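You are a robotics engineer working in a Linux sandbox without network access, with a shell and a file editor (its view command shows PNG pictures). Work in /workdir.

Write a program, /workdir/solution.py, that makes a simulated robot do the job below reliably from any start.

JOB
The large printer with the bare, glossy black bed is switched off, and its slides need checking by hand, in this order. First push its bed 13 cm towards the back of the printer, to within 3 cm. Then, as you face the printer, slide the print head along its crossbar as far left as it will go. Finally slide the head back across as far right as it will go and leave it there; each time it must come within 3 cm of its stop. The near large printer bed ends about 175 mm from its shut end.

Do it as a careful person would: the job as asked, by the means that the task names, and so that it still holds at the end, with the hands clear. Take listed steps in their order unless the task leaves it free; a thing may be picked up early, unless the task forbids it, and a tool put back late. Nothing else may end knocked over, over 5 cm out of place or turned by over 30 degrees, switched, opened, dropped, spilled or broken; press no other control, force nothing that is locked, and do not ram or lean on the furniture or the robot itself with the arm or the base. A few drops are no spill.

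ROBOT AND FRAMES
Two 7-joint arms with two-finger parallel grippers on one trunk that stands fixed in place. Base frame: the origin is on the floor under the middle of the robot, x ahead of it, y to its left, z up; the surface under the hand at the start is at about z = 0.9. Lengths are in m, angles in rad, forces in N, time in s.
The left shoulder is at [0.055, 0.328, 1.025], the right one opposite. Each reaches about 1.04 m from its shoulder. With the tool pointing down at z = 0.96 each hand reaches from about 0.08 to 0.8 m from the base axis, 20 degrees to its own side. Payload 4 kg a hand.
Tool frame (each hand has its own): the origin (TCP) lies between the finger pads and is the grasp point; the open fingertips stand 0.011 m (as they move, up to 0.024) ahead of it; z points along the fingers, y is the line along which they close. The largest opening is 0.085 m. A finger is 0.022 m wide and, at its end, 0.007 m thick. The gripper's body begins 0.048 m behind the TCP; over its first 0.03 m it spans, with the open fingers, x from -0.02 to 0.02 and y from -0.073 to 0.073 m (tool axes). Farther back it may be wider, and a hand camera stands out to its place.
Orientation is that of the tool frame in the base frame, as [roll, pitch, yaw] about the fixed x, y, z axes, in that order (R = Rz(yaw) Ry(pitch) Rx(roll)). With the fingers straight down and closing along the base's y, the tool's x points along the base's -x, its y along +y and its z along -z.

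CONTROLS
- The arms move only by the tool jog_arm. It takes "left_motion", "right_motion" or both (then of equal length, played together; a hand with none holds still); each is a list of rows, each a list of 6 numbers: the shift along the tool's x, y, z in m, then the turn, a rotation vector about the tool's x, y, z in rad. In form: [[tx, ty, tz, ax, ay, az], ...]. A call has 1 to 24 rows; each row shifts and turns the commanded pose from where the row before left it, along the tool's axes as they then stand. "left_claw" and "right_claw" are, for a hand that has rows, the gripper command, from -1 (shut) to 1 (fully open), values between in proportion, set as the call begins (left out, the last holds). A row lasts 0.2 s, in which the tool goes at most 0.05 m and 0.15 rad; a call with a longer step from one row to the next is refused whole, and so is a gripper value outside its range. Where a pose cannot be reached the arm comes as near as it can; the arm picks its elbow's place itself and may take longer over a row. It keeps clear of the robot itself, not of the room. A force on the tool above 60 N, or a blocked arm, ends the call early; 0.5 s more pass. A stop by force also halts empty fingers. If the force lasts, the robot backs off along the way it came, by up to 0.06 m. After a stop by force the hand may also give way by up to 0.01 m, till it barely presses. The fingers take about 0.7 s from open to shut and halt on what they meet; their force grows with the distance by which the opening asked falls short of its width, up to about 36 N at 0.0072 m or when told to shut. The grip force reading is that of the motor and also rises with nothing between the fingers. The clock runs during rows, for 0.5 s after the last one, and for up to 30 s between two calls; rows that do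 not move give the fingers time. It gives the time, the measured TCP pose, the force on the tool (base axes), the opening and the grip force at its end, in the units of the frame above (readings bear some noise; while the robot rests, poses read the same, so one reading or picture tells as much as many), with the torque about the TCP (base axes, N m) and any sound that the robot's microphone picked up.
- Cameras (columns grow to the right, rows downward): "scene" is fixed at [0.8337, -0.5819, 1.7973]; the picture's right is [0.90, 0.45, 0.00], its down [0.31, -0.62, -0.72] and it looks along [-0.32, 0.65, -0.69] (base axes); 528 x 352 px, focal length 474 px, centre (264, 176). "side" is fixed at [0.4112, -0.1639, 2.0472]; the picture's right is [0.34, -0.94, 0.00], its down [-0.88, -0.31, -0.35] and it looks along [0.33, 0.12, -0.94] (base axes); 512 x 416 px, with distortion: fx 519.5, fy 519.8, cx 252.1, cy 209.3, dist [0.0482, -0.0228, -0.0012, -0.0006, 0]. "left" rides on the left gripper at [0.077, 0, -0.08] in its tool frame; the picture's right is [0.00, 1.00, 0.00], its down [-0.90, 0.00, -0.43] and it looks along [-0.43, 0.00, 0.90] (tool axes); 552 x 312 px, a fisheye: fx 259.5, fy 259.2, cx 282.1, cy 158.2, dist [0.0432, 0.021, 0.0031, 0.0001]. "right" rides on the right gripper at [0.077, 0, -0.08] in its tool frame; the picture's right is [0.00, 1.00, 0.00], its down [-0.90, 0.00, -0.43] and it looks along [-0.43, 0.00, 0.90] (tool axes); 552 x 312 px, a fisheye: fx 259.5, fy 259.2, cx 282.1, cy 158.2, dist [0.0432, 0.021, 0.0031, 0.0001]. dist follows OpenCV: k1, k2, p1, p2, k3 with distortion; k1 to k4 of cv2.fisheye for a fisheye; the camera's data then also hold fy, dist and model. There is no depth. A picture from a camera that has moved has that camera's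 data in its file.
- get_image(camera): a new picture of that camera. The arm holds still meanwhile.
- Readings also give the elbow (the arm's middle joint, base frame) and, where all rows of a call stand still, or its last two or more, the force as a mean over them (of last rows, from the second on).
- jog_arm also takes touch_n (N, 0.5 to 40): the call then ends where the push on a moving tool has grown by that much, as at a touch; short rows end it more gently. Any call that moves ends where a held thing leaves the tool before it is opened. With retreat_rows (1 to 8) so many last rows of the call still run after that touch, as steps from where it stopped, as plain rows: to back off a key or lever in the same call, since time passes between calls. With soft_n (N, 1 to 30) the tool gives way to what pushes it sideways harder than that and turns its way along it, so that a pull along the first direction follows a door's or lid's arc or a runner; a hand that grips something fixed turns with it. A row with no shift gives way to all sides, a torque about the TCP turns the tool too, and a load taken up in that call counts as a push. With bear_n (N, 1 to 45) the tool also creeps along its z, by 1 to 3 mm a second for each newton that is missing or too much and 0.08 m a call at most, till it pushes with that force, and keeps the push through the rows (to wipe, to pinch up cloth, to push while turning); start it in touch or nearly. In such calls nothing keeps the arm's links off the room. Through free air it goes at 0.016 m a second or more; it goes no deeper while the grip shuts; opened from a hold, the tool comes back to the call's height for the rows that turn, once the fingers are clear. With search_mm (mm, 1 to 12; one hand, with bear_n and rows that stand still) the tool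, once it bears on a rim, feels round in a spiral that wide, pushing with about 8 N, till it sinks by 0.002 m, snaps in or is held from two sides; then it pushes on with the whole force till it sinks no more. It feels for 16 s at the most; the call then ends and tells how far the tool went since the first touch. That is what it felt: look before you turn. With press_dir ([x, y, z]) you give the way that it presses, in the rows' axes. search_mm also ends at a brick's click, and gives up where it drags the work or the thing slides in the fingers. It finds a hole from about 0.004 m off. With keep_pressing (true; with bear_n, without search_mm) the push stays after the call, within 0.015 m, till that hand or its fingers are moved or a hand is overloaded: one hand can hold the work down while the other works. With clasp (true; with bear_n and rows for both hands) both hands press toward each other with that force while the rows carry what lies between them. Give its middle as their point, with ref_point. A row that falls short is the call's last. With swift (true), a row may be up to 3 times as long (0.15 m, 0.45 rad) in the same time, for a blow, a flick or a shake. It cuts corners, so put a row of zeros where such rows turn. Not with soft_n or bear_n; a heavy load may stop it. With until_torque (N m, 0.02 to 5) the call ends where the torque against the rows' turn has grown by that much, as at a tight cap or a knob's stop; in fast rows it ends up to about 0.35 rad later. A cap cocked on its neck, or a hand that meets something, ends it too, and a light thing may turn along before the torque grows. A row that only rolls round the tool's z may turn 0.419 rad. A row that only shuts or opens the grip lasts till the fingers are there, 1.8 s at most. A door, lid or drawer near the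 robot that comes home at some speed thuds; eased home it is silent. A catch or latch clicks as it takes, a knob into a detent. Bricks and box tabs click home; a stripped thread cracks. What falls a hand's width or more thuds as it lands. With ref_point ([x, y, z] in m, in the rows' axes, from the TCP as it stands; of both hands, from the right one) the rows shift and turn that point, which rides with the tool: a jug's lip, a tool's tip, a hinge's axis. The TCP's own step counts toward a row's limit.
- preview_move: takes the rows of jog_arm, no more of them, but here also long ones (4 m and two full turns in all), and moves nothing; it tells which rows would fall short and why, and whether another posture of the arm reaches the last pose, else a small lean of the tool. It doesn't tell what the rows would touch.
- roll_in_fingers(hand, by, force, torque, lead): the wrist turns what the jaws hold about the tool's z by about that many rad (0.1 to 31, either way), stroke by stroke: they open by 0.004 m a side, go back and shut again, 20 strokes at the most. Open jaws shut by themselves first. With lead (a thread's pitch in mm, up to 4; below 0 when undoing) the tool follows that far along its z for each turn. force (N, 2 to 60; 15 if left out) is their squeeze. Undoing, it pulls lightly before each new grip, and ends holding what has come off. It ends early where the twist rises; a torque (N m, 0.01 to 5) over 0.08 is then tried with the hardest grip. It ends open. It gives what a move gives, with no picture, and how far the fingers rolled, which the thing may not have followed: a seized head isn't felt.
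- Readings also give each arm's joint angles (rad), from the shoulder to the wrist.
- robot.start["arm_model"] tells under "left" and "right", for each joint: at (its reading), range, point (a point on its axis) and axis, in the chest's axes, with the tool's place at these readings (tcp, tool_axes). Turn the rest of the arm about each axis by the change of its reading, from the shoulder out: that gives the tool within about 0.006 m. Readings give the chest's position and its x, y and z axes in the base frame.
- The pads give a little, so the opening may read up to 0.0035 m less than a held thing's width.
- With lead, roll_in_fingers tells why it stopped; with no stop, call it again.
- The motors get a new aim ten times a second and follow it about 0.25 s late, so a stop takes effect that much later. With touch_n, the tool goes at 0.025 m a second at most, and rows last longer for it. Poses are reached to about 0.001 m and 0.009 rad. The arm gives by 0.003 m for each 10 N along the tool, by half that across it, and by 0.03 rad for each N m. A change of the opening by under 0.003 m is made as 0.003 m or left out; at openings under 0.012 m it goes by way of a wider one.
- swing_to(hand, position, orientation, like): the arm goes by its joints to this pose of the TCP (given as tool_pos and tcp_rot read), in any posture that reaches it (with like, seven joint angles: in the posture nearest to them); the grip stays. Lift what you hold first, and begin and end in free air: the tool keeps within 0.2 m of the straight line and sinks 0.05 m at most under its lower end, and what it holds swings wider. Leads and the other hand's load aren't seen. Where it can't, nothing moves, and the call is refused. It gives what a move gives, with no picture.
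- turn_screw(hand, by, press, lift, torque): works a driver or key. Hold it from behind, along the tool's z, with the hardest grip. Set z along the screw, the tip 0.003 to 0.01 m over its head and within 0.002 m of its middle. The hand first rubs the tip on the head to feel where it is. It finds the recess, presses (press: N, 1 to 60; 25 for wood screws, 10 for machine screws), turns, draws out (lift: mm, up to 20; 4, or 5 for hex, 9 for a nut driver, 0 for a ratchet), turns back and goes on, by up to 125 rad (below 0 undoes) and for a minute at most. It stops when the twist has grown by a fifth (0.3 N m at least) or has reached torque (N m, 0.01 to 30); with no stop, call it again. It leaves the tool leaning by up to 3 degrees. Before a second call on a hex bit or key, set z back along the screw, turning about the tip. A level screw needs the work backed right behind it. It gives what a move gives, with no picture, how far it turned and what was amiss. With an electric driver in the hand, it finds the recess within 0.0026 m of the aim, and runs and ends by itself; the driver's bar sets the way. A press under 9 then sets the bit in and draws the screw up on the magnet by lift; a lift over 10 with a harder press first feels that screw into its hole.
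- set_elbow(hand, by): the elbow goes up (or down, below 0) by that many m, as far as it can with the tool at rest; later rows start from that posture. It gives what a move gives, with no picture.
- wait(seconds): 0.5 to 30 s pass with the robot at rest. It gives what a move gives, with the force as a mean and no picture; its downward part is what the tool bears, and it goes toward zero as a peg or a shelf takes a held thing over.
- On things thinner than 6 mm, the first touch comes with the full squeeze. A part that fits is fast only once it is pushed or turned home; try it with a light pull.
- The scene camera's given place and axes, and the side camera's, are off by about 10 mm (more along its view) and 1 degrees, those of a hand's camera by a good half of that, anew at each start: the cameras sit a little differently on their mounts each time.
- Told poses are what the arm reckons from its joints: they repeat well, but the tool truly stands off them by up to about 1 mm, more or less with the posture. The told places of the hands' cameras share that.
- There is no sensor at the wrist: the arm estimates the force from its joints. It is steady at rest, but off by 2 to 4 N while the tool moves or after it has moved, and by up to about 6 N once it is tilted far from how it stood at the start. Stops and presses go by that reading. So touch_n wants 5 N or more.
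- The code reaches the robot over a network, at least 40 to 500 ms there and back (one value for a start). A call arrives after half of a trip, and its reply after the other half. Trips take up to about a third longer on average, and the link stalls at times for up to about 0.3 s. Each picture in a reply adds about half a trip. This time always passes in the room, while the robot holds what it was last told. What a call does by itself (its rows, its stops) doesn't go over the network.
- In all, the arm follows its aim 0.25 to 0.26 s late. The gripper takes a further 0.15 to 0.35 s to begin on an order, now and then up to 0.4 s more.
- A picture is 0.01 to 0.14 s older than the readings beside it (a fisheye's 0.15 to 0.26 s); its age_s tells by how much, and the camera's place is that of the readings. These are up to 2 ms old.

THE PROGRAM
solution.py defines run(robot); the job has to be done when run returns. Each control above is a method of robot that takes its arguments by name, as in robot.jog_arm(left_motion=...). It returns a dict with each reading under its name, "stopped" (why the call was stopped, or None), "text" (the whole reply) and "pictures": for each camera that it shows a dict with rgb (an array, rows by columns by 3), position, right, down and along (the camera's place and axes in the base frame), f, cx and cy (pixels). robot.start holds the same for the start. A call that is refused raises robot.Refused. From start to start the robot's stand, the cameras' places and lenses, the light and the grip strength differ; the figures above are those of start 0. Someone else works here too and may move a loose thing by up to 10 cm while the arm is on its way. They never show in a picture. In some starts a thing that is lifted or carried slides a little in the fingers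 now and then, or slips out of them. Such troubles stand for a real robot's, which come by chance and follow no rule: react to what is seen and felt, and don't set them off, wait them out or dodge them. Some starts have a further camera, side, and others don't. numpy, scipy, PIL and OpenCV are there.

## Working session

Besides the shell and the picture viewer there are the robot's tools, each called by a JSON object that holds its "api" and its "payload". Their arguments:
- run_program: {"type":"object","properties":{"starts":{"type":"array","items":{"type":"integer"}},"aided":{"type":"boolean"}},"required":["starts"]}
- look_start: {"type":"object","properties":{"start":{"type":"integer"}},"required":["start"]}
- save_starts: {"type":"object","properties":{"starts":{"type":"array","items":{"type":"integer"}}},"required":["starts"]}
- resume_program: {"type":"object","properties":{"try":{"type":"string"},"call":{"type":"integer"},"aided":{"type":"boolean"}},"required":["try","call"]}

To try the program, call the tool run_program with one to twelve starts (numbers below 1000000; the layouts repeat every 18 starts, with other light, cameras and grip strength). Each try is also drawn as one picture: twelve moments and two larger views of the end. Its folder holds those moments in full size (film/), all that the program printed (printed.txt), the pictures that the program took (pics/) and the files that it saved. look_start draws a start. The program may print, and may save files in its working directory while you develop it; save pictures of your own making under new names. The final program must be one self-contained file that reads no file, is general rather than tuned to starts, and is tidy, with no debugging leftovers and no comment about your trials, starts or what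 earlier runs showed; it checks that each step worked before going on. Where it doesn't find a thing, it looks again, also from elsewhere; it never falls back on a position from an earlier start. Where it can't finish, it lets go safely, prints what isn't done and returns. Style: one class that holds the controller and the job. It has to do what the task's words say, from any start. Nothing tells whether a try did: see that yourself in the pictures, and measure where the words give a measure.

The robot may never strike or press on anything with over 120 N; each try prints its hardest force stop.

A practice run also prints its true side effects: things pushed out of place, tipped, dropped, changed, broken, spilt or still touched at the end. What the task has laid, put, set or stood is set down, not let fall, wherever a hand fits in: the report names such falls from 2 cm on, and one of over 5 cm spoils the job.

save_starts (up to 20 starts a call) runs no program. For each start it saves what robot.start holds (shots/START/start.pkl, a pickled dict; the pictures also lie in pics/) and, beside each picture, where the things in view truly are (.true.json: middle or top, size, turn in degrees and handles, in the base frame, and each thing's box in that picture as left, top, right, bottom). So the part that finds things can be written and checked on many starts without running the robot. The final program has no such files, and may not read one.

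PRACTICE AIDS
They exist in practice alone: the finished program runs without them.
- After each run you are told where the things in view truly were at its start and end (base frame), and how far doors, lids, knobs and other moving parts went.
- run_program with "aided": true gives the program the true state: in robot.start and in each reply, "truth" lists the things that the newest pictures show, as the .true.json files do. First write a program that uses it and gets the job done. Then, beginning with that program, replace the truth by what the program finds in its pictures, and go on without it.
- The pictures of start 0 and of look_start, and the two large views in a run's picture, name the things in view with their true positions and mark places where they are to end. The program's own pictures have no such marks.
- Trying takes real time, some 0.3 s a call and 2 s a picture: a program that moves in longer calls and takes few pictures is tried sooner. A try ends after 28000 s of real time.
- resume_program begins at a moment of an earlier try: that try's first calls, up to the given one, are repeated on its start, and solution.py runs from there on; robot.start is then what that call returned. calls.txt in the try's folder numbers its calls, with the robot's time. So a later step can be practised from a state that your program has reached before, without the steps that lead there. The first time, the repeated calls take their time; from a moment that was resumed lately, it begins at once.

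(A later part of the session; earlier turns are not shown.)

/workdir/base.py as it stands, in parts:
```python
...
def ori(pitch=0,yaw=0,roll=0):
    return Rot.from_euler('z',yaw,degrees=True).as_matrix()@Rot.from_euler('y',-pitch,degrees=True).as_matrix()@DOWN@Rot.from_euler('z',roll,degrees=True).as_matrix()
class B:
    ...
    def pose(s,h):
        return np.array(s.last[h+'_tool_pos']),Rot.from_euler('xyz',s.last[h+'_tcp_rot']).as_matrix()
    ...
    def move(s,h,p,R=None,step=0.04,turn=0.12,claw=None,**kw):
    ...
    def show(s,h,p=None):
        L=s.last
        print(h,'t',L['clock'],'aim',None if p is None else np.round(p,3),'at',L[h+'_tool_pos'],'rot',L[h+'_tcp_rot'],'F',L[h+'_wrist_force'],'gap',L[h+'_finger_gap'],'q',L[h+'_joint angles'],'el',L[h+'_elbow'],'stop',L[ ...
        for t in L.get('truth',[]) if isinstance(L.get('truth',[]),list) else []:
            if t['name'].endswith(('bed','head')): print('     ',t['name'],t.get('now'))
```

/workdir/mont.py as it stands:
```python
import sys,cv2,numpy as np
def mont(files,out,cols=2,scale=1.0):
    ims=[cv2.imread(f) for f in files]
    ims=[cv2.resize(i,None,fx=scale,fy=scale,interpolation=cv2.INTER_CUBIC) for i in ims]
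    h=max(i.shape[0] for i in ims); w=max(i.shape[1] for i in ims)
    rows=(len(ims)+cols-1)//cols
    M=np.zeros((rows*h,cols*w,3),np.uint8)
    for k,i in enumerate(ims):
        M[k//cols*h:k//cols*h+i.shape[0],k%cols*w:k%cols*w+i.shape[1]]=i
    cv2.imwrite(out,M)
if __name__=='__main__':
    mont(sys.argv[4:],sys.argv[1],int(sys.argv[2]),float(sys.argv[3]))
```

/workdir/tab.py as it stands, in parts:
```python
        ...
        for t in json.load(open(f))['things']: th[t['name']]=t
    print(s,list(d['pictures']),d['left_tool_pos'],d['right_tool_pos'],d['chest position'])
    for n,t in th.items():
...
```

View /workdir/v/a.png

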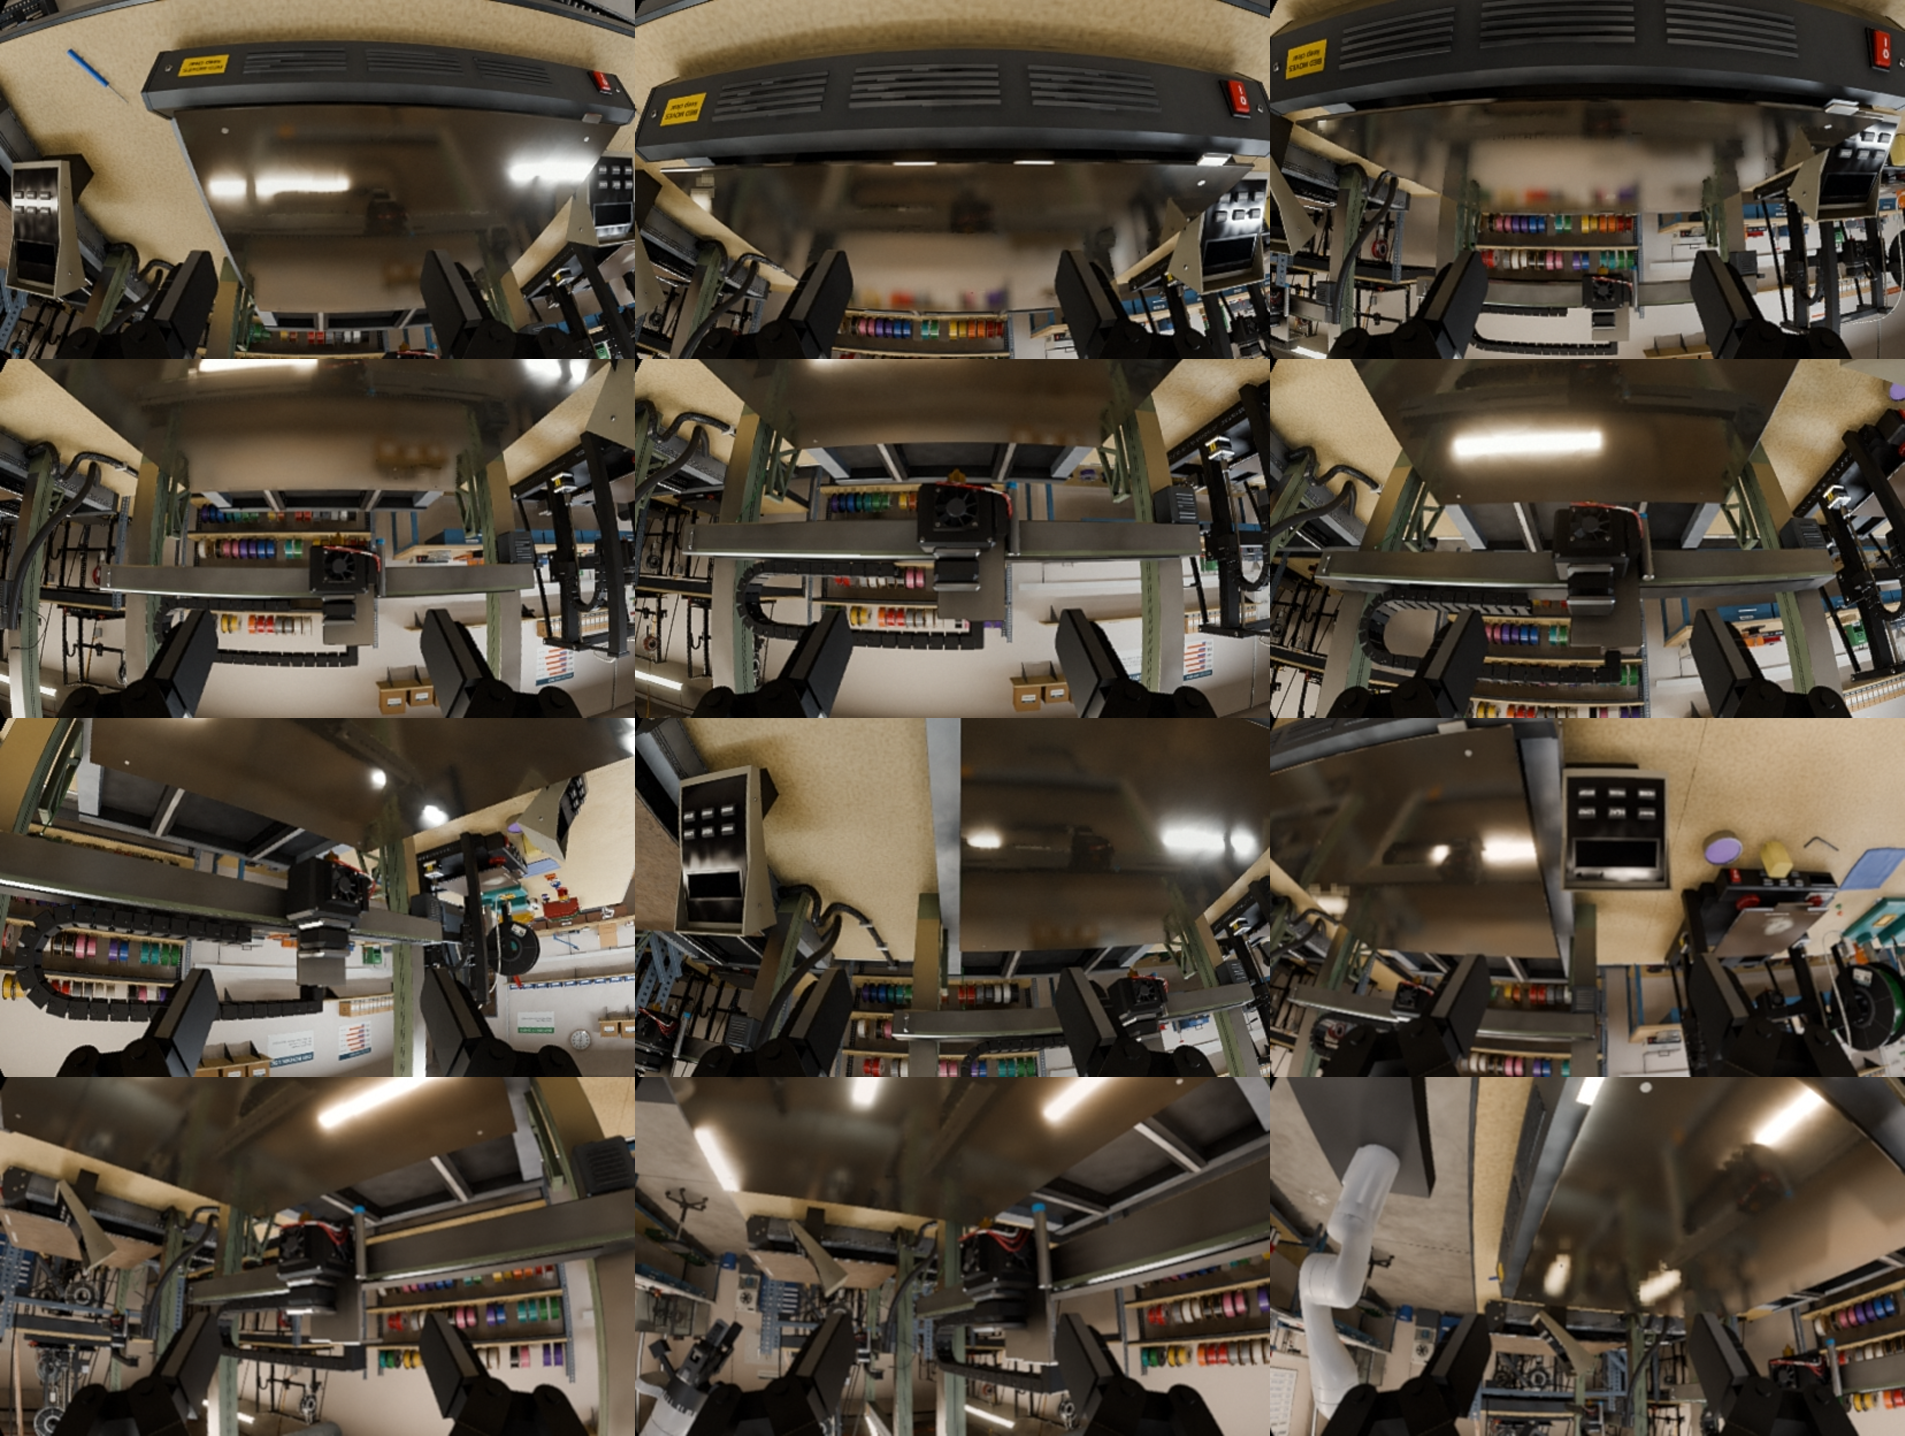

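View /workdir/runs/002_start0/film.png

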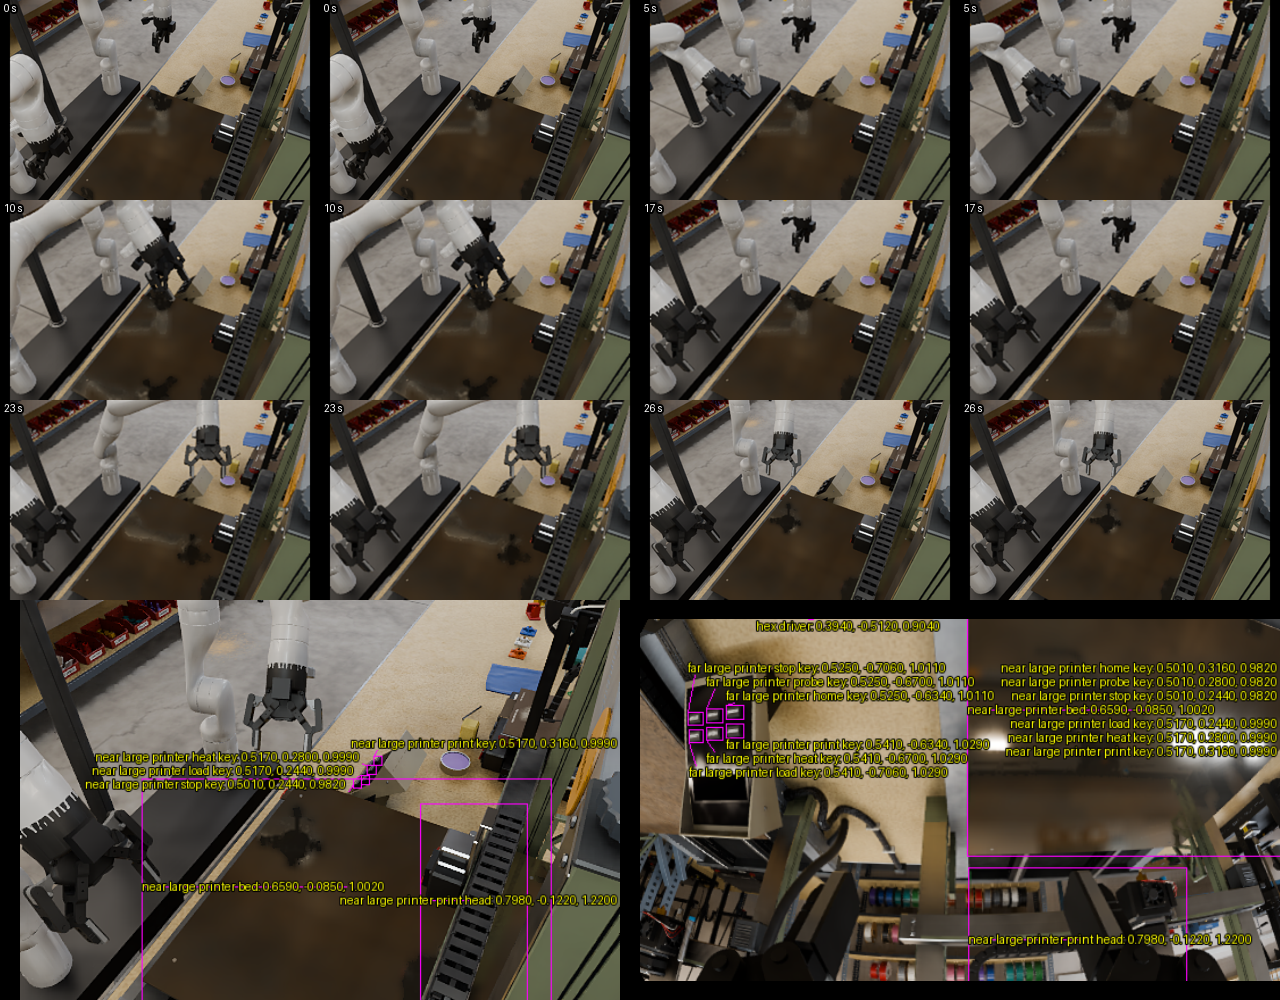

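```bash
cd /workdir; cat > geo.py <<'E'
import json,cv2,numpy as np
def load(p):
    p=p.replace('.png','').replace('.json','')
    c=json.load(open(p+'.json')); c['rgb']=cv2.imread(p+'.png')[:,:,::-1].copy()
    for k in ('position','right','down','along'): c[k]=np.array(c[k])
    return c
def proj(c,P):
    P=np.asarray(P,float); d=P-c['position']
    x=d@c['right'];y=d@c['down'];z=d@c['along']
    fy=c.get('fy',c['f'])
    if c.get('model')=='fisheye':
        r=np.hypot(x,y)+1e-12; t=np.arctan2(r,z); k=c['dist']
        td=t*(1+k[0]*t**2+k[1]*t**4+k[2]*t**6+k[3]*t**8)
        return np.stack([c['cx']+c['f']*td*x/r,c['cy']+fy*td*y/r],-1)
    x=x/z;y=y/z
    if 'dist' in c:
        k1,k2,p1,p2,k3=c['dist']; r2=x*x+y*y; g=1+k1*r2+k2*r2**2+k3*r2**3
        x,y=x*g+2*p1*x*y+p2*(r2+2*x*x),y*g+p1*(r2+2*y*y)+2*p2*x*y
    return np.stack([c['cx']+c['f']*x,c['cy']+fy*y],-1)
def ray(c,u,v):
    K=np.array([[c['f'],0,c['cx']],[0,c.get('fy',c['f']),c['cy']],[0,0,1]])
    pt=np.array([[[u,v]]],float)
    if c.get('model')=='fisheye': x,y=cv2.fisheye.undistortPoints(pt,K,np.array(c['dist']))[0,0]
    else: x,y=cv2.undistortPoints(pt,K,np.array(c.get('dist',[0,0,0,0,0]),float))[0,0]
    d=x*c['right']+y*c['down']+c['along']; return d/np.linalg.norm(d)
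def tri(obs):
    A=np.zeros((3,3));b=np.zeros(3)
    for c,u,v in obs:
        d=ray(c,u,v);M=np.eye(3)-np.outer(d,d);A+=M;b+=M@c['position']
    P=np.linalg.solve(A,b)
    return P,[np.round(proj(c,P)-(u,v),1) for c,u,v in obs]
def ortho(c,axis,val,ra,rb,res=0.001):
    # axis 2: rows = x descending, cols = y descending ; axis 0: rows = z descending, cols = y descending
    a=np.arange(ra[1],ra[0],-res); b=np.arange(rb[1],rb[0],-res)
    A,Bb=np.meshgrid(a,b,indexing='ij'); V=np.full_like(A,val)
    P=np.stack([A,Bb,V],-1) if axis==2 else np.stack([V,Bb,A],-1) if axis==0 else np.stack([Bb,V,A],-1)
    uv=proj(c,P).astype(np.float32)
    return cv2.remap(c['rgb'],uv[...,0],uv[...,1],cv2.INTER_CUBIC)
def grid(im,ra,rb,res,step=0.02,gamma=0.6):
    im=(255*(im/255.)**gamma).astype(np.uint8).copy()
    ov=im.copy()
    for a in np.arange(np.ceil(ra[0]/step)*step,ra[1],step):
        r=int(round((ra[1]-a)/res)); cv2.line(ov,(0,r),(im.shape[1],r),(0,255,255),1); cv2.putText(im,f'{a:.2f}',(0,r),0,0.35,(255,255,0)); cv2.putText(ov,f'{a:.2f}',(0,r),0,0.35,(255,255,0))
    for b in np.arange(np.ceil(rb[0]/step)*step,rb[1],step):
        q=int(round((rb[1]-b)/res)); cv2.line(ov,(q,0),(q,im.shape[0]),(0,255,255),1); cv2.putText(im,f'{b:.2f}',(q,10),0,0.33,(255,255,0)); cv2.putText(ov,f'{b:.2f}',(q,10),0,0.33,(255,255,0))
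    return cv2.addWeighted(im,0.8,ov,0.2,0)
def crop(c,u0,v0,u1,v1,s=5,gamma=0.6):
    im=cv2.resize(c['rgb'][v0:v1,u0:u1],None,fx=s,fy=s,interpolation=cv2.INTER_CUBIC)
    im=(255*(im/255.)**gamma).astype(np.uint8)
    for u in range((u0+9)//10*10,u1,10):
        q=int((u-u0+.5)*s); cv2.line(im,(q,0),(q,6),(255,255,0)); cv2.putText(im,str(u),(q-10,16),0,0.35,(255,255,0))
        for v in range((v0+9)//10*10,v1,10): cv2.circle(im,(q,int((v-v0+.5)*s)),1,(0,255,255),-1)
    for v in range((v0+9)//10*10,v1,10):
        q=int((v-v0+.5)*s); cv2.putText(im,str(v),(0,q+4),0,0.35,(255,255,0))
    return im
def save(ims,out,cols=2):
    h=max(i.shape[0] for i in ims); w=max(i.shape[1] for i in ims)
    rows=(len(ims)+cols-1)//cols
    M=np.zeros((rows*h,cols*w,3),np.uint8)
    for k,i in enumerate(ims):
        M[k//cols*h:k//cols*h+i.shape[0],k%cols*w:k%cols*w+i.shape[1]]=i
    cv2.imwrite(out,M[:,:,::-1])
E
python3 -c "
from geo import *
L=lambda n:load('runs/002_start0/pics/'+n)
save([crop(L('011_right'),220,85,350,245,4),crop(L('014_right'),220,110,350,270,4),crop(L('016_right'),220,100,350,260,4),crop(L('023_left'),215,105,345,265,4),crop(L('026_left'),250,100,380,260,4),crop(L('009_right'),240,130,370,290,4)],'v/a.png',3)
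"
```

```text
(no output)
```

View /workdir/v/a.png

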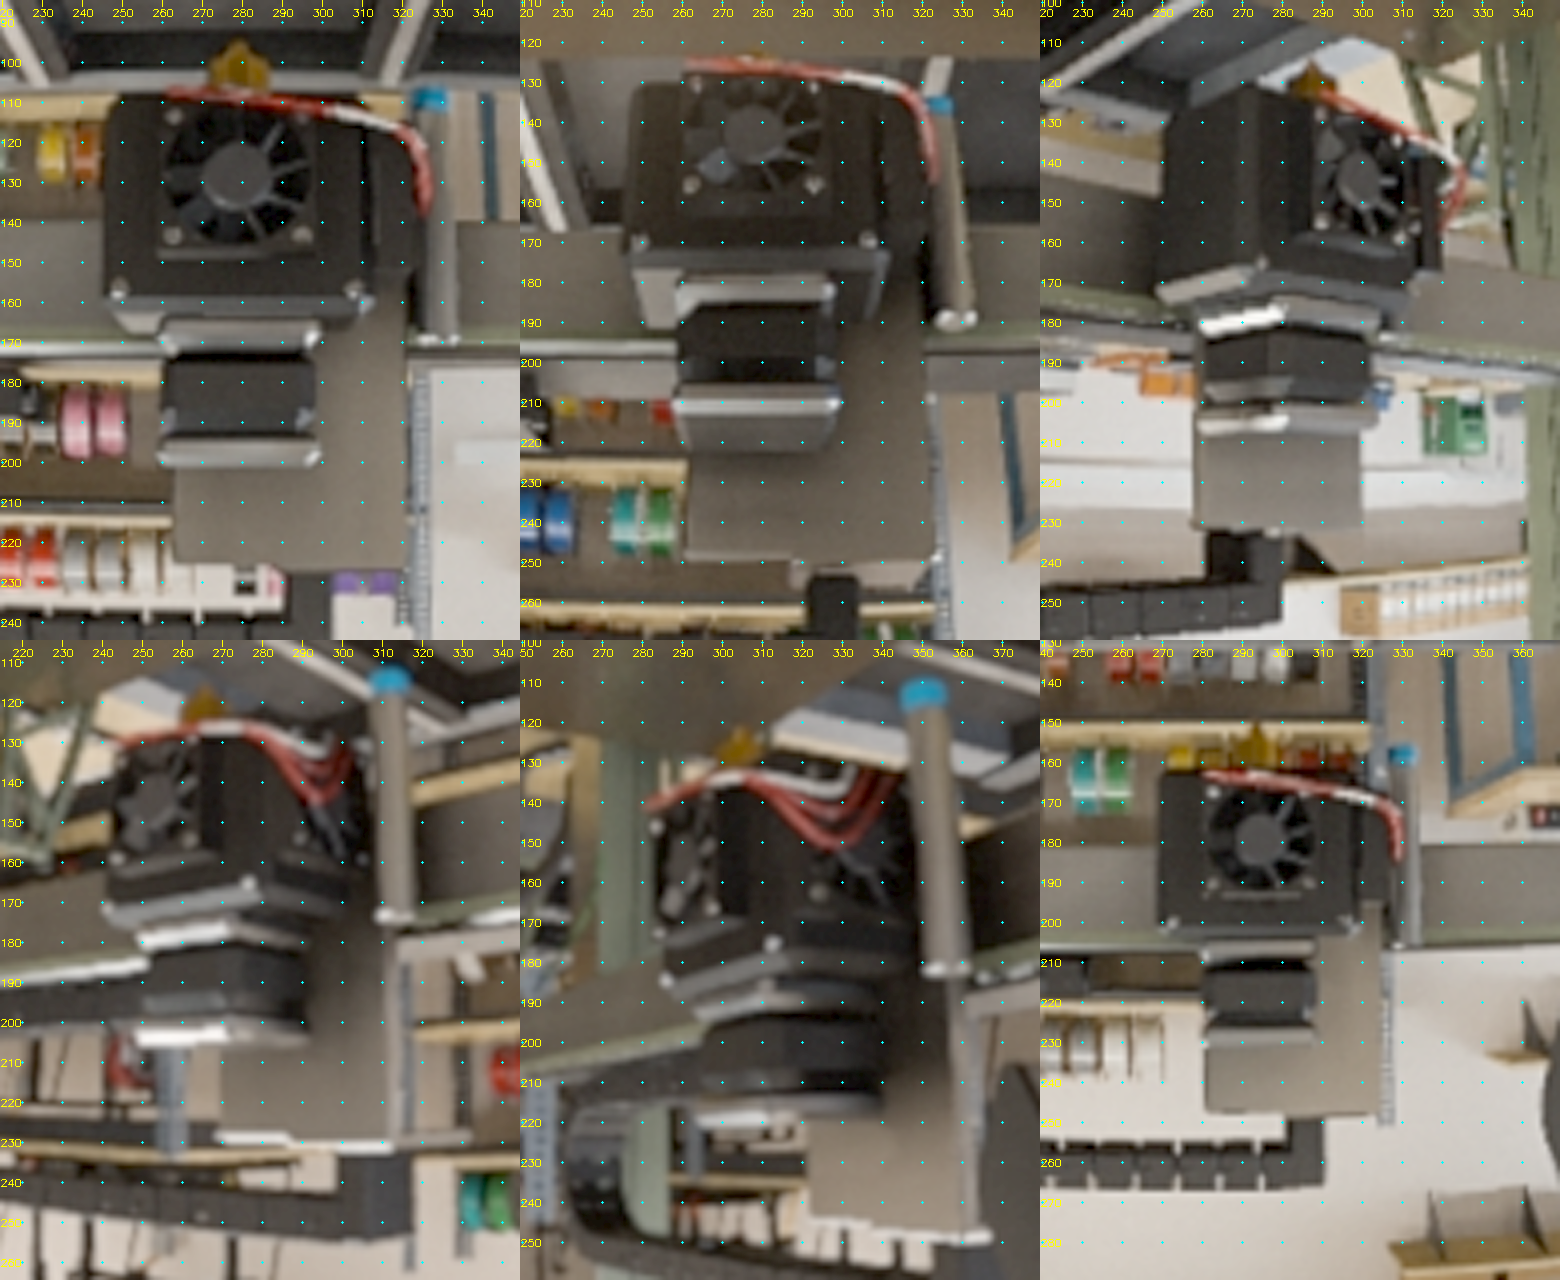

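```bash
cd /workdir; python3 -c "
from geo import *
np.set_printoptions(precision=4,suppress=True)
L=lambda n:load('runs/002_start0/pics/'+n)
a,b,c,d,e,f=[L(n) for n in ('011_right','014_right','016_right','023_left','026_left','009_right')]
print('fan hub',*tri([(a,278.5,128),(b,278,143),(c,300,144),(f,294,179)]))
print('screw R',*tri([(a,249,157),(b,250,170),(c,275,165),(f,272.5,200)]))
print('screw L',*tri([(a,308,157),(b,307,169.5),(d,276,165),(e,312.5,175),(f,315.5,200)]))
print('nozzle',*tri([(a,279,94),(c,287.5,114),(d,265,116),(e,305.5,120),(f,294,149)]))
print('probe tip',*tri([(a,327,108.5),(b,324,135.5),(d,312,114),(e,350.5,112.5),(f,330,157.5)]))
print('probe top',*tri([(a,329,169),(b,328.5,189),(d,313,173),(e,356,182)]))
print('motor top front R',*tri([(a,259,199),(b,258,210),(c,280,205),(d,249,204)]))
print('motor top front L',*tri([(a,298,199),(b,298,210),(d,272,203)]))
print('motor top back R',*tri([(b,261,221),(c,259,206)]))
print('motor bot front R',*tri([(a,260,166),(b,259,181),(c,280,176),(d,249,177)]))
print('plate top R',*tri([(a,262,225),(b,261.5,249),(c,258,231),(d,269,229),(f,281,247)]))
print('plate top L',*tri([(a,321,225),(b,323,249),(d,312,231),(f,324,247)]))
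g=[L(n) for n in ('002_right','004_right','007_right','000_right','000_left')]
ra=(0.33,0.47);rb=(-0.38,0.22)
save([grid(ortho(k,2,1.01,ra,rb,0.0004),ra,rb,0.0004) for k in g[:4]],'v/a.png',1)
"
```

```text
fan hub [ 0.7447 -0.069   1.1705] [array([-0.7,  0. ]), array([-0.1,  0.5]), array([0.3, 0.3]), array([ 0.4, -0.6])]
screw R [ 0.7534 -0.0988  1.1988] [array([-0.2, -0.3]), array([-0.6,  0.8]), array([0.5, 0.6]), array([ 0.2, -0.8])]
screw L [ 0.7498 -0.0386  1.1979] [array([-0.6, -1.4]), array([ 0. , -1.1]), array([0.5, 0.7]), array([0. , 4.1]), array([ 0.7, -1.7])]
nozzle [ 0.763  -0.0692  1.1239] [array([-0.8, -0.9]), array([ 2. , -1.2]), array([1.5, 0.1]), array([0.8, 3.6]), array([-0.6, -1.2])]
probe tip [ 0.7834 -0.0105  1.1324] [array([ 0.1, -1.5]), array([ 0. , -0.6]), array([0.1, 1.4]), array([0.5, 2.9]), array([ 0.7, -1.4])]
probe top [ 0.7832 -0.011   1.2057] [array([-0.4, -1.6]), array([ 0.3, -1.3]), array([0.5, 0.8]), array([0.3, 2.4])]
motor top front R [ 0.7562 -0.0887  1.2408] [array([-0.9, -1.3]), array([-0.3, -0. ]), array([ 0.9, -0.4]), array([0.7, 1.5])]
motor top front L [ 0.7538 -0.0485  1.241 ] [array([-0.5, -0.9]), array([ 0.5, -0.6]), array([0.1, 1.3])]
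motor top back R [ 0.7983 -0.0885  1.2405] [array([-0. ,  0.1]), array([ 0. , -0.1])]
motor bot front R [ 0.7561 -0.0887  1.2076] [array([-1.4, -0.4]), array([-0.1, -1.4]), array([ 1. , -1.1]), array([1.4, 2.4])]
plate top R [ 0.7953 -0.0886  1.272 ] [array([-1. , -0.6]), array([-1.5, -1. ]), array([2.1, 0.8]), array([1.8, 1.1]), array([-0.7, -0.5])]
plate top L [ 0.7928 -0.0202  1.2729] [array([-1.2,  0.5]), array([ 0.2, -1.2]), array([0.3, 0.9]), array([ 0.6, -0.3])]
```

View /workdir/v/a.png

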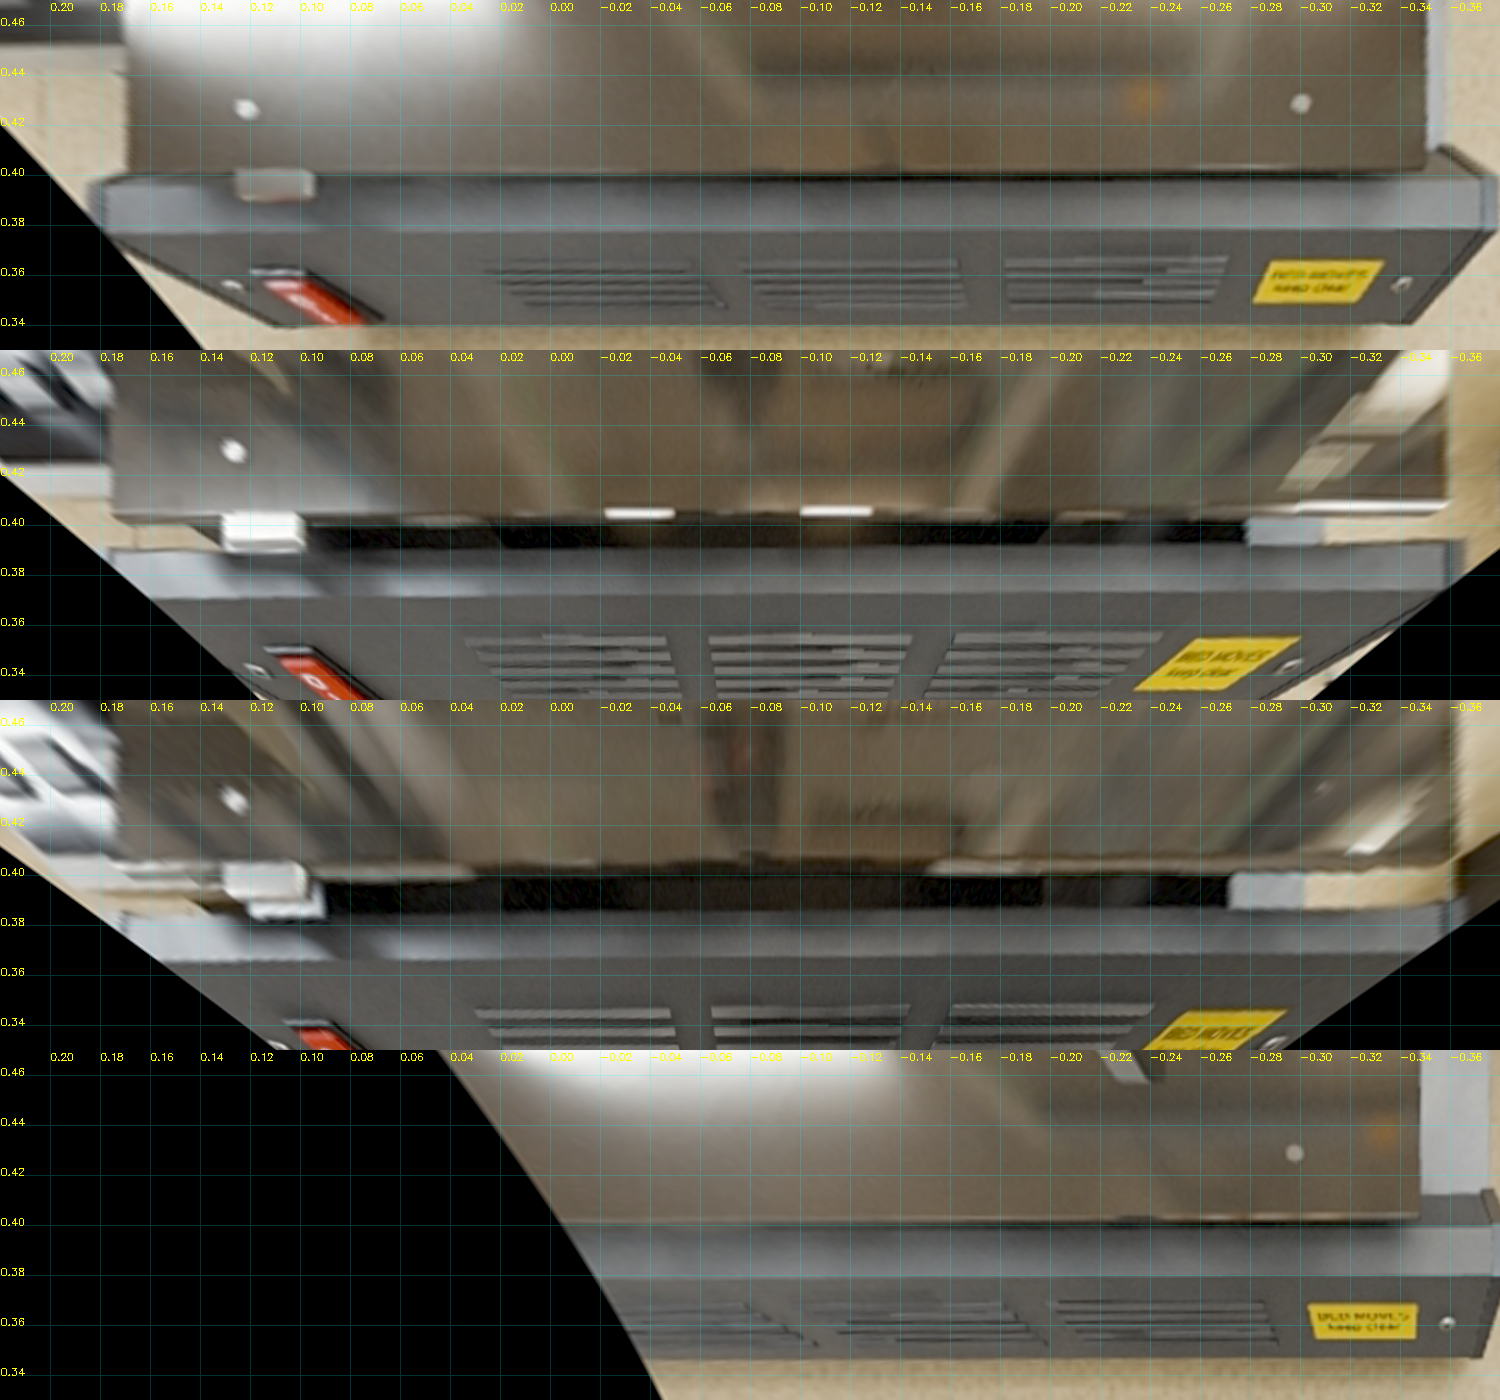

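```bash
cd /workdir; cat base.py > solution.py; cat >> solution.py <<'E'
def run(robot):
    b=B(robot)
    h='right'
    y=-0.085
    b.move(h,[0.45,y,1.08],ori(0),claw=-1)
    b.move(h,[0.45,y,1.0],ori(0),step=0.004,touch_n=5)
    z=b.pose(h)[0][2]
    b.last=robot.wait(seconds=0.5); b.show(h)
    b.move(h,[0.45,y,z+0.015],ori(0))
    b.move(h,[0.383,y,z+0.015],ori(0))
    b.move(h,[0.383,y,z-0.05],ori(0),step=0.004,touch_n=5)
    b.last=robot.wait(seconds=0.5); b.show(h)
    z2=b.pose(h)[0][2]
    print('bed',z,'cover',z2)
    zp=max(z2+0.006,z-0.012)
    b.move(h,[0.375,y,zp],ori(0))
    robot.get_image(camera=h)
    for x in np.arange(0.38,0.41,0.005):
        b.move(h,[x,y,zp],ori(0),step=0.002)
    b.move(h,[0.46,y,zp],ori(0),step=0.005,touch_n=35)
    b.move(h,[0.52,y,zp],ori(0),step=0.005,touch_n=35)
    robot.get_image(camera=h)
    b.move(h,[0.50,y,zp],ori(0))
    b.move(h,[0.50,y,1.15],ori(0))
    robot.get_image(camera=h)
    b.move(h,[0.60,-0.068,1.23],ori(75),claw=1)
    robot.get_image(camera=h)
    b.move(h,[0.70,-0.068,1.226],ori(75))
    robot.get_image(camera=h)
E
```

```text
(no output)
```

{"api": "run_program", "payload": {"starts": [0], "aided": true}}

```text
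start 0: the program ran to its end; ended at 39 s after 25 calls; force stops 0; side effects: none; picture: runs/003_start0/film.png
truly, at the start (base frame, m): near large printer bed middle [0.659, -0.085, 1.002], slid to -0.105 (shut -0.15, open 0.2); near large printer print head middle [0.798, -0.122, 1.22], slid to -0.02 (shut -0.22, open 0.1); near large printer print key middle [0.517, 0.316, 0.999], slid to -0.0 (shut 0.0, open 0.003); near large printer home key middle [0.501, 0.316, 0.982], slid to -0.0 (shut 0.0, open 0.003); near large printer heat key middle [0.517, 0.28, 0.999], slid to -0.0 (shut 0.0, open 0.003); near large printer probe key middle [0.501, 0.28, 0.982], slid to -0.0 (shut 0.0, open 0.003); near large printer load key middle [0.517, 0.244, 0.999], slid to -0.0 (shut 0.0, open 0.003); near large printer stop key middle [0.501, 0.244, 0.982], slid to -0.0 (shut 0.0, open 0.003); near large printer power switch middle [0.364, 0.155, 0.964], turned to -7.0 degrees (shut -7.0, open 7.0); hex driver middle [0.394, -0.512, 0.904], turned -145.0 degrees; far large printer home key middle [0.525, -0.634, 1.011], slid to -0.0 (shut 0.0, open 0.003); far large printer print key middle [0.541, -0.634, 1.029], slid to -0.0 (shut 0.0, open 0.003); far large printer probe key middle [0.525, -0.67, 1.011], slid to -0.0 (shut 0.0, open 0.003); far large printer heat key middle [0.541, -0.67, 1.029], slid to -0.0 (shut 0.0, open 0.003); solid bed glue tin middle [0.66, 0.49, 0.911], turned -90.0 degrees; far large printer stop key middle [0.525, -0.706, 1.011], slid to -0.0 (shut 0.0, open 0.003)
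truly, at the end (base frame, m): near large printer bed middle [0.792, -0.085, 1.002], slid to 0.028 (shut -0.15, open 0.2); near large printer print head middle [0.798, -0.122, 1.22], slid to -0.02 (shut -0.22, open 0.1); near large printer gantry middle [0.826, -0.072, 1.183], slid to 0.108 (shut 0.0, open 0.44); near large printer print key middle [0.517, 0.316, 0.999], slid to -0.0 (shut 0.0, open 0.003); near large printer home key middle [0.501, 0.316, 0.982], slid to -0.0 (shut 0.0, open 0.003); near large printer heat key middle [0.517, 0.28, 0.999], slid to -0.0 (shut 0.0, open 0.003); near large printer probe key middle [0.501, 0.28, 0.982], slid to -0.0 (shut 0.0, open 0.003); near large printer load key middle [0.517, 0.244, 0.999], slid to -0.0 (shut 0.0, open 0.003); near large printer stop key middle [0.501, 0.244, 0.982], slid to -0.0 (shut 0.0, open 0.003); near large printer power switch middle [0.364, 0.155, 0.964], turned to -7.0 degrees (shut -7.0, open 7.0); solid bed glue tin middle [0.66, 0.49, 0.911], turned -90.0 degrees; foam glue dabber middle [0.66, 0.6, 0.932], turned -180.0 degrees; bench printer power switch middle [0.713, 0.532, 0.931], turned to -7.0 degrees (shut -7.0, open 7.0)
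truly, parts that move: near large printer bed slides from -150 (shut) to 200 (open) mm: -105 at the start, -105 to 28 on the way, 28 at the end; near large printer print head slides from -220 (shut) to 100 (open) mm: -20 at the start, -20 to -20 on the way, -20 at the end; near large printer print key slides from 0 (shut) to 3 (open) mm: -0 at the start, -0 to -0 on the way, -0 at the end; near large printer home key slides from 0 (shut) to 3 (open) mm: -0 at the start, -0 to -0 on the way, -0 at the end; near large printer heat key slides from 0 (shut) to 3 (open) mm: -0 at the start, -0 to -0 on the way, -0 at the end; near large printer probe key slides from 0 (shut) to 3 (open) mm: -0 at the start, -0 to -0 on the way, -0 at the end; near large printer load key slides from 0 (shut) to 3 (open) mm: -0 at the start, -0 to -0 on the way, -0 at the end; near large printer stop key slides from 0 (shut) to 3 (open) mm: -0 at the start, -0 to -0 on the way, -0 at the end
 1.623, 0.463, 1.367, 2.077] el [0.2528, -0.358, 1.398] stop None []
      near large printer bed -0.101
      near large printer print head -0.02
right t 22.9 aim [ 0.4   -0.085  1.026] at [0.4014, -0.0849, 1.0257] rot [-3.139, -0.002, -3.14] F [-9.0, -3.0, -1.0] gap 0.0 q [2.943, -0.499, 1.948, 1.606, 0.471, 1.365, 2.089] el [0.255, -0.355, 1.3969] stop None []
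      near large printer bed -0.0913
      near large printer print head -0.02
right t 24.0 aim [ 0.405 -0.085  1.026] at [0.4044, -0.0846, 1.0257] rot [3.14, 0.004, 3.14] F [-7.8, -2.2, 0.8] gap 0.0 q [2.941, -0.501, 1.948, 1.604, 0.475, 1.361, 2.089] el [0.256, -0.3559, 1.3972] stop None []
      near large printer bed -0.0881
      near large printer print head -0.02
right t 27.1 aim [ 0.46  -0.085  1.026] at [0.4593, -0.0846, 1.0259] rot [3.14, -0.002, -3.14] F [-8.7, -3.1, 0.3] gap 0.0 q [2.997, -0.607, 2.002, 1.443, 0.548, 1.438, 2.147] el [0.295, -0.35, 1.3728] stop None []
      near large printer bed -0.0333
      near large printer print head -0.02
right t 30.4 aim [ 0.52  -0.085  1.026] at [0.5209, -0.0844, 1.0258] rot [-3.138, -0.002, 3.138] F [-7.4, -2.7, -0.1] gap 0.0 q [3.068, -0.721, 2.058, 1.232, 0.625, 1.532, 2.225] el [0.334, -0.3351, 1.3451] stop None []
      near large printer bed 0.028
      near large printer print head -0.02
right t 31.7 aim [ 0.5   -0.085  1.026] at [0.5039, -0.0859, 1.0264] rot [-3.142, 0.009, 3.138] F [3.2, 0.3, -1.0] gap 0.0 q [3.035, -0.686, 2.03, 1.307, 0.611, 1.496, 2.194] el [0.322, -0.343, 1.3539] stop None []
      near large printer bed 0.028
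      near large printer print head -0.02
right t 33.4 aim [ 0.5   -0.085  1.15 ] at [0.5006, -0.0867, 1.1342] rot [3.135, 0.009, 3.142] F [1.4, 0.3, -1.4] gap 0.0 q [3.06, -0.812, 1.553, 0.998, 0.908, 1.953, 2.08] el [0.3611, -0.3428, 1.3191] stop None []
      near large printer bed 0.028
      near large printer print head -0.02
right t 36.5 aim [ 0.6   -0.068  1.23 ] at [0.6001, -0.0683, 1.2295] rot [3.134, 1.3, 3.129] F [3.6, 2.1, -4.1] gap 0.0848 q [2.906, -0.44, 1.728, 1.85, 1.841, 1.255, 1.314] el [0.232, -0.358, 1.408] stop None []
      near large printer bed 0.028
      near large printer print head -0.02
right t 38.1 aim [ 0.7   -0.068  1.226] at [0.7002, -0.0669, 1.2267] rot [3.128, 1.312, 3.133] F [2.5, 2.6, -5.3] gap 0.0848 q [2.967, -0.621, 1.845, 1.644, 1.99, 1.171, 1.436] el [0.2991, -0.3579, 1.3709] stop None []
      near large printer bed 0.028
      near large printer print head -0.02
```

```bash
cd /workdir; d=$(ls -d runs/* | tail -1); echo $d; grep -v "print head" $d/printed.txt | cut -c1-230; python3 mont.py v/a.png 3 1.15 $(ls $d/pics/*.png | grep -v 000_)
```

```text
runs/003_start0
right t 3.6 aim [ 0.45  -0.085  1.08 ] at [0.45, -0.0856, 1.0795] rot [-3.138, -0.002, -3.138] F [1.3, -0.5, -0.5] gap 0.0 q [3.009, -0.545, 1.997, 1.332, 0.492, 1.569, 2.192] el [0.2729, -0.3438, 1.388] stop None []
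      near large printer bed -0.105
right t 7.0 aim [ 0.45  -0.085  1.   ] at [0.4503, -0.0863, 1.0352] rot [-3.138, -0.002, -3.14] F [1.7, -1.6, 0.2] gap 0.0 q [2.993, -0.574, 2.007, 1.449, 0.52, 1.449, 2.157] el [0.2839, -0.3489, 1.3811] stop stopped in row 14 (ri
      near large printer bed -0.105
right t 8.1 aim None at [0.4501, -0.0862, 1.0352] rot [-3.138, -0.002, -3.138] F [1.5, -1.1, -0.5] gap 0.0 q [2.993, -0.574, 2.007, 1.45, 0.52, 1.447, 2.157] el [0.283, -0.349, 1.3809] stop None []
      near large printer bed -0.105
right t 9.8 aim [ 0.45  -0.085  1.05 ] at [0.4499, -0.0844, 1.0493] rot [3.133, 0.003, 3.136] F [1.6, -2.0, -1.4] gap 0.0 q [2.985, -0.564, 1.99, 1.422, 0.51, 1.473, 2.157] el [0.2792, -0.35, 1.3839] stop None []
      near large printer bed -0.105
right t 11.0 aim [ 0.383 -0.085  1.05 ] at [0.3835, -0.085, 1.0499] rot [-3.14, 0.005, -3.14] F [1.5, -0.9, -1.8] gap 0.0 q [2.915, -0.431, 1.922, 1.599, 0.414, 1.4, 2.108] el [0.2292, -0.3551, 1.4099] stop None []
      near large printer bed -0.105
right t 13.7 aim [ 0.383 -0.085  0.985] at [0.3836, -0.0845, 1.0199] rot [-3.14, 0.004, -3.14] F [2.0, 1.2, 0.3] gap 0.0 q [2.923, -0.466, 1.927, 1.669, 0.454, 1.325, 2.068] el [0.2429, -0.3562, 1.403] stop stopped in row 10 (righ
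      near large printer bed -0.105
right t 14.9 aim None at [0.3835, -0.0845, 1.0199] rot [-3.14, 0.004, -3.14] F [1.7, 1.1, -0.2] gap 0.0 q [2.923, -0.466, 1.927, 1.669, 0.454, 1.325, 2.068] el [0.2429, -0.3562, 1.403] stop None []
      near large printer bed -0.105
bed 1.0352 cover 1.0199
right t 15.7 aim [ 0.375 -0.085  1.026] at [0.375, -0.0855, 1.0258] rot [-3.136, -0.004, 3.135] F [2.4, -0.2, -2.1] gap 0.0 q [2.915, -0.45, 1.913, 1.67, 0.435, 1.34, 2.058] el [0.236, -0.3559, 1.406] stop None []
      near large printer bed -0.105
right t 17.3 aim [ 0.38  -0.085  1.026] at [0.3795, -0.0845, 1.0257] rot [3.135, -0.002, -3.14] F [1.3, -1.1, -1.0] gap 0.0 q [2.906, -0.457, 1.906, 1.667, 0.438, 1.333, 2.072] el [0.239, -0.359, 1.405] stop None []
      near large printer bed -0.105
right t 18.6 aim [ 0.385 -0.085  1.026] at [0.3861, -0.0854, 1.0261] rot [-3.14, 0.004, -3.14] F [0.0, -0.4, -1.5] gap 0.0 q [2.918, -0.469, 1.915, 1.649, 0.456, 1.346, 2.072] el [0.244, -0.3581, 1.403] stop None []
      near large printer bed -0.105
right t 19.6 aim [ 0.39  -0.085  1.026] at [0.3876, -0.0855, 1.0262] rot [-3.14, 0.0, -3.138] F [-2.2, -1.4, -1.2] gap 0.0 q [2.92, -0.475, 1.916, 1.642, 0.457, 1.353, 2.073] el [0.2461, -0.3581, 1.4019] stop None []
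      near large printer bed -0.105
right t 21.2 aim [ 0.395 -0.085  1.026] at [0.3917, -0.0853, 1.0262] rot [3.142, -0.012, -3.141] F [-8.1, -2.9, 1.7] gap 0.0 q [2.925, -0.494, 1.92, 1.623, 0.463, 1.367, 2.077] el [0.2528, -0.358, 1.398] stop None []
      near large printer bed -0.101
right t 22.9 aim [ 0.4   -0.085  1.026] at [0.4014, -0.0849, 1.0257] rot [-3.139, -0.002, -3.14] F [-9.0, -3.0, -1.0] gap 0.0 q [2.943, -0.499, 1.948, 1.606, 0.471, 1.365, 2.089] el [0.255, -0.355, 1.3969] stop None []
      near large printer bed -0.0913
right t 24.0 aim [ 0.405 -0.085  1.026] at [0.4044, -0.0846, 1.0257] rot [3.14, 0.004, 3.14] F [-7.8, -2.2, 0.8] gap 0.0 q [2.941, -0.501, 1.948, 1.604, 0.475, 1.361, 2.089] el [0.256, -0.3559, 1.3972] stop None []
      near large printer bed -0.0881
right t 27.1 aim [ 0.46  -0.085  1.026] at [0.4593, -0.0846, 1.0259] rot [3.14, -0.002, -3.14] F [-8.7, -3.1, 0.3] gap 0.0 q [2.997, -0.607, 2.002, 1.443, 0.548, 1.438, 2.147] el [0.295, -0.35, 1.3728] stop None []
      near large printer bed -0.0333
right t 30.4 aim [ 0.52  -0.085  1.026] at [0.5209, -0.0844, 1.0258] rot [-3.138, -0.002, 3.138] F [-7.4, -2.7, -0.1] gap 0.0 q [3.068, -0.721, 2.058, 1.232, 0.625, 1.532, 2.225] el [0.334, -0.3351, 1.3451] stop None []
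      near large printer bed 0.028
right t 31.7 aim [ 0.5   -0.085  1.026] at [0.5039, -0.0859, 1.0264] rot [-3.142, 0.009, 3.138] F [3.2, 0.3, -1.0] gap 0.0 q [3.035, -0.686, 2.03, 1.307, 0.611, 1.496, 2.194] el [0.322, -0.343, 1.3539] stop None []
      near large printer bed 0.028
right t 33.4 aim [ 0.5   -0.085  1.15 ] at [0.5006, -0.0867, 1.1342] rot [3.135, 0.009, 3.142] F [1.4, 0.3, -1.4] gap 0.0 q [3.06, -0.812, 1.553, 0.998, 0.908, 1.953, 2.08] el [0.3611, -0.3428, 1.3191] stop None []
      near large printer bed 0.028
right t 36.5 aim [ 0.6   -0.068  1.23 ] at [0.6001, -0.0683, 1.2295] rot [3.134, 1.3, 3.129] F [3.6, 2.1, -4.1] gap 0.0848 q [2.906, -0.44, 1.728, 1.85, 1.841, 1.255, 1.314] el [0.232, -0.358, 1.408] stop None []
      near large printer bed 0.028
right t 38.1 aim [ 0.7   -0.068  1.226] at [0.7002, -0.0669, 1.2267] rot [3.128, 1.312, 3.133] F [2.5, 2.6, -5.3] gap 0.0848 q [2.967, -0.621, 1.845, 1.644, 1.99, 1.171, 1.436] el [0.2991, -0.3579, 1.3709] stop None []
      near large printer bed 0.028
```

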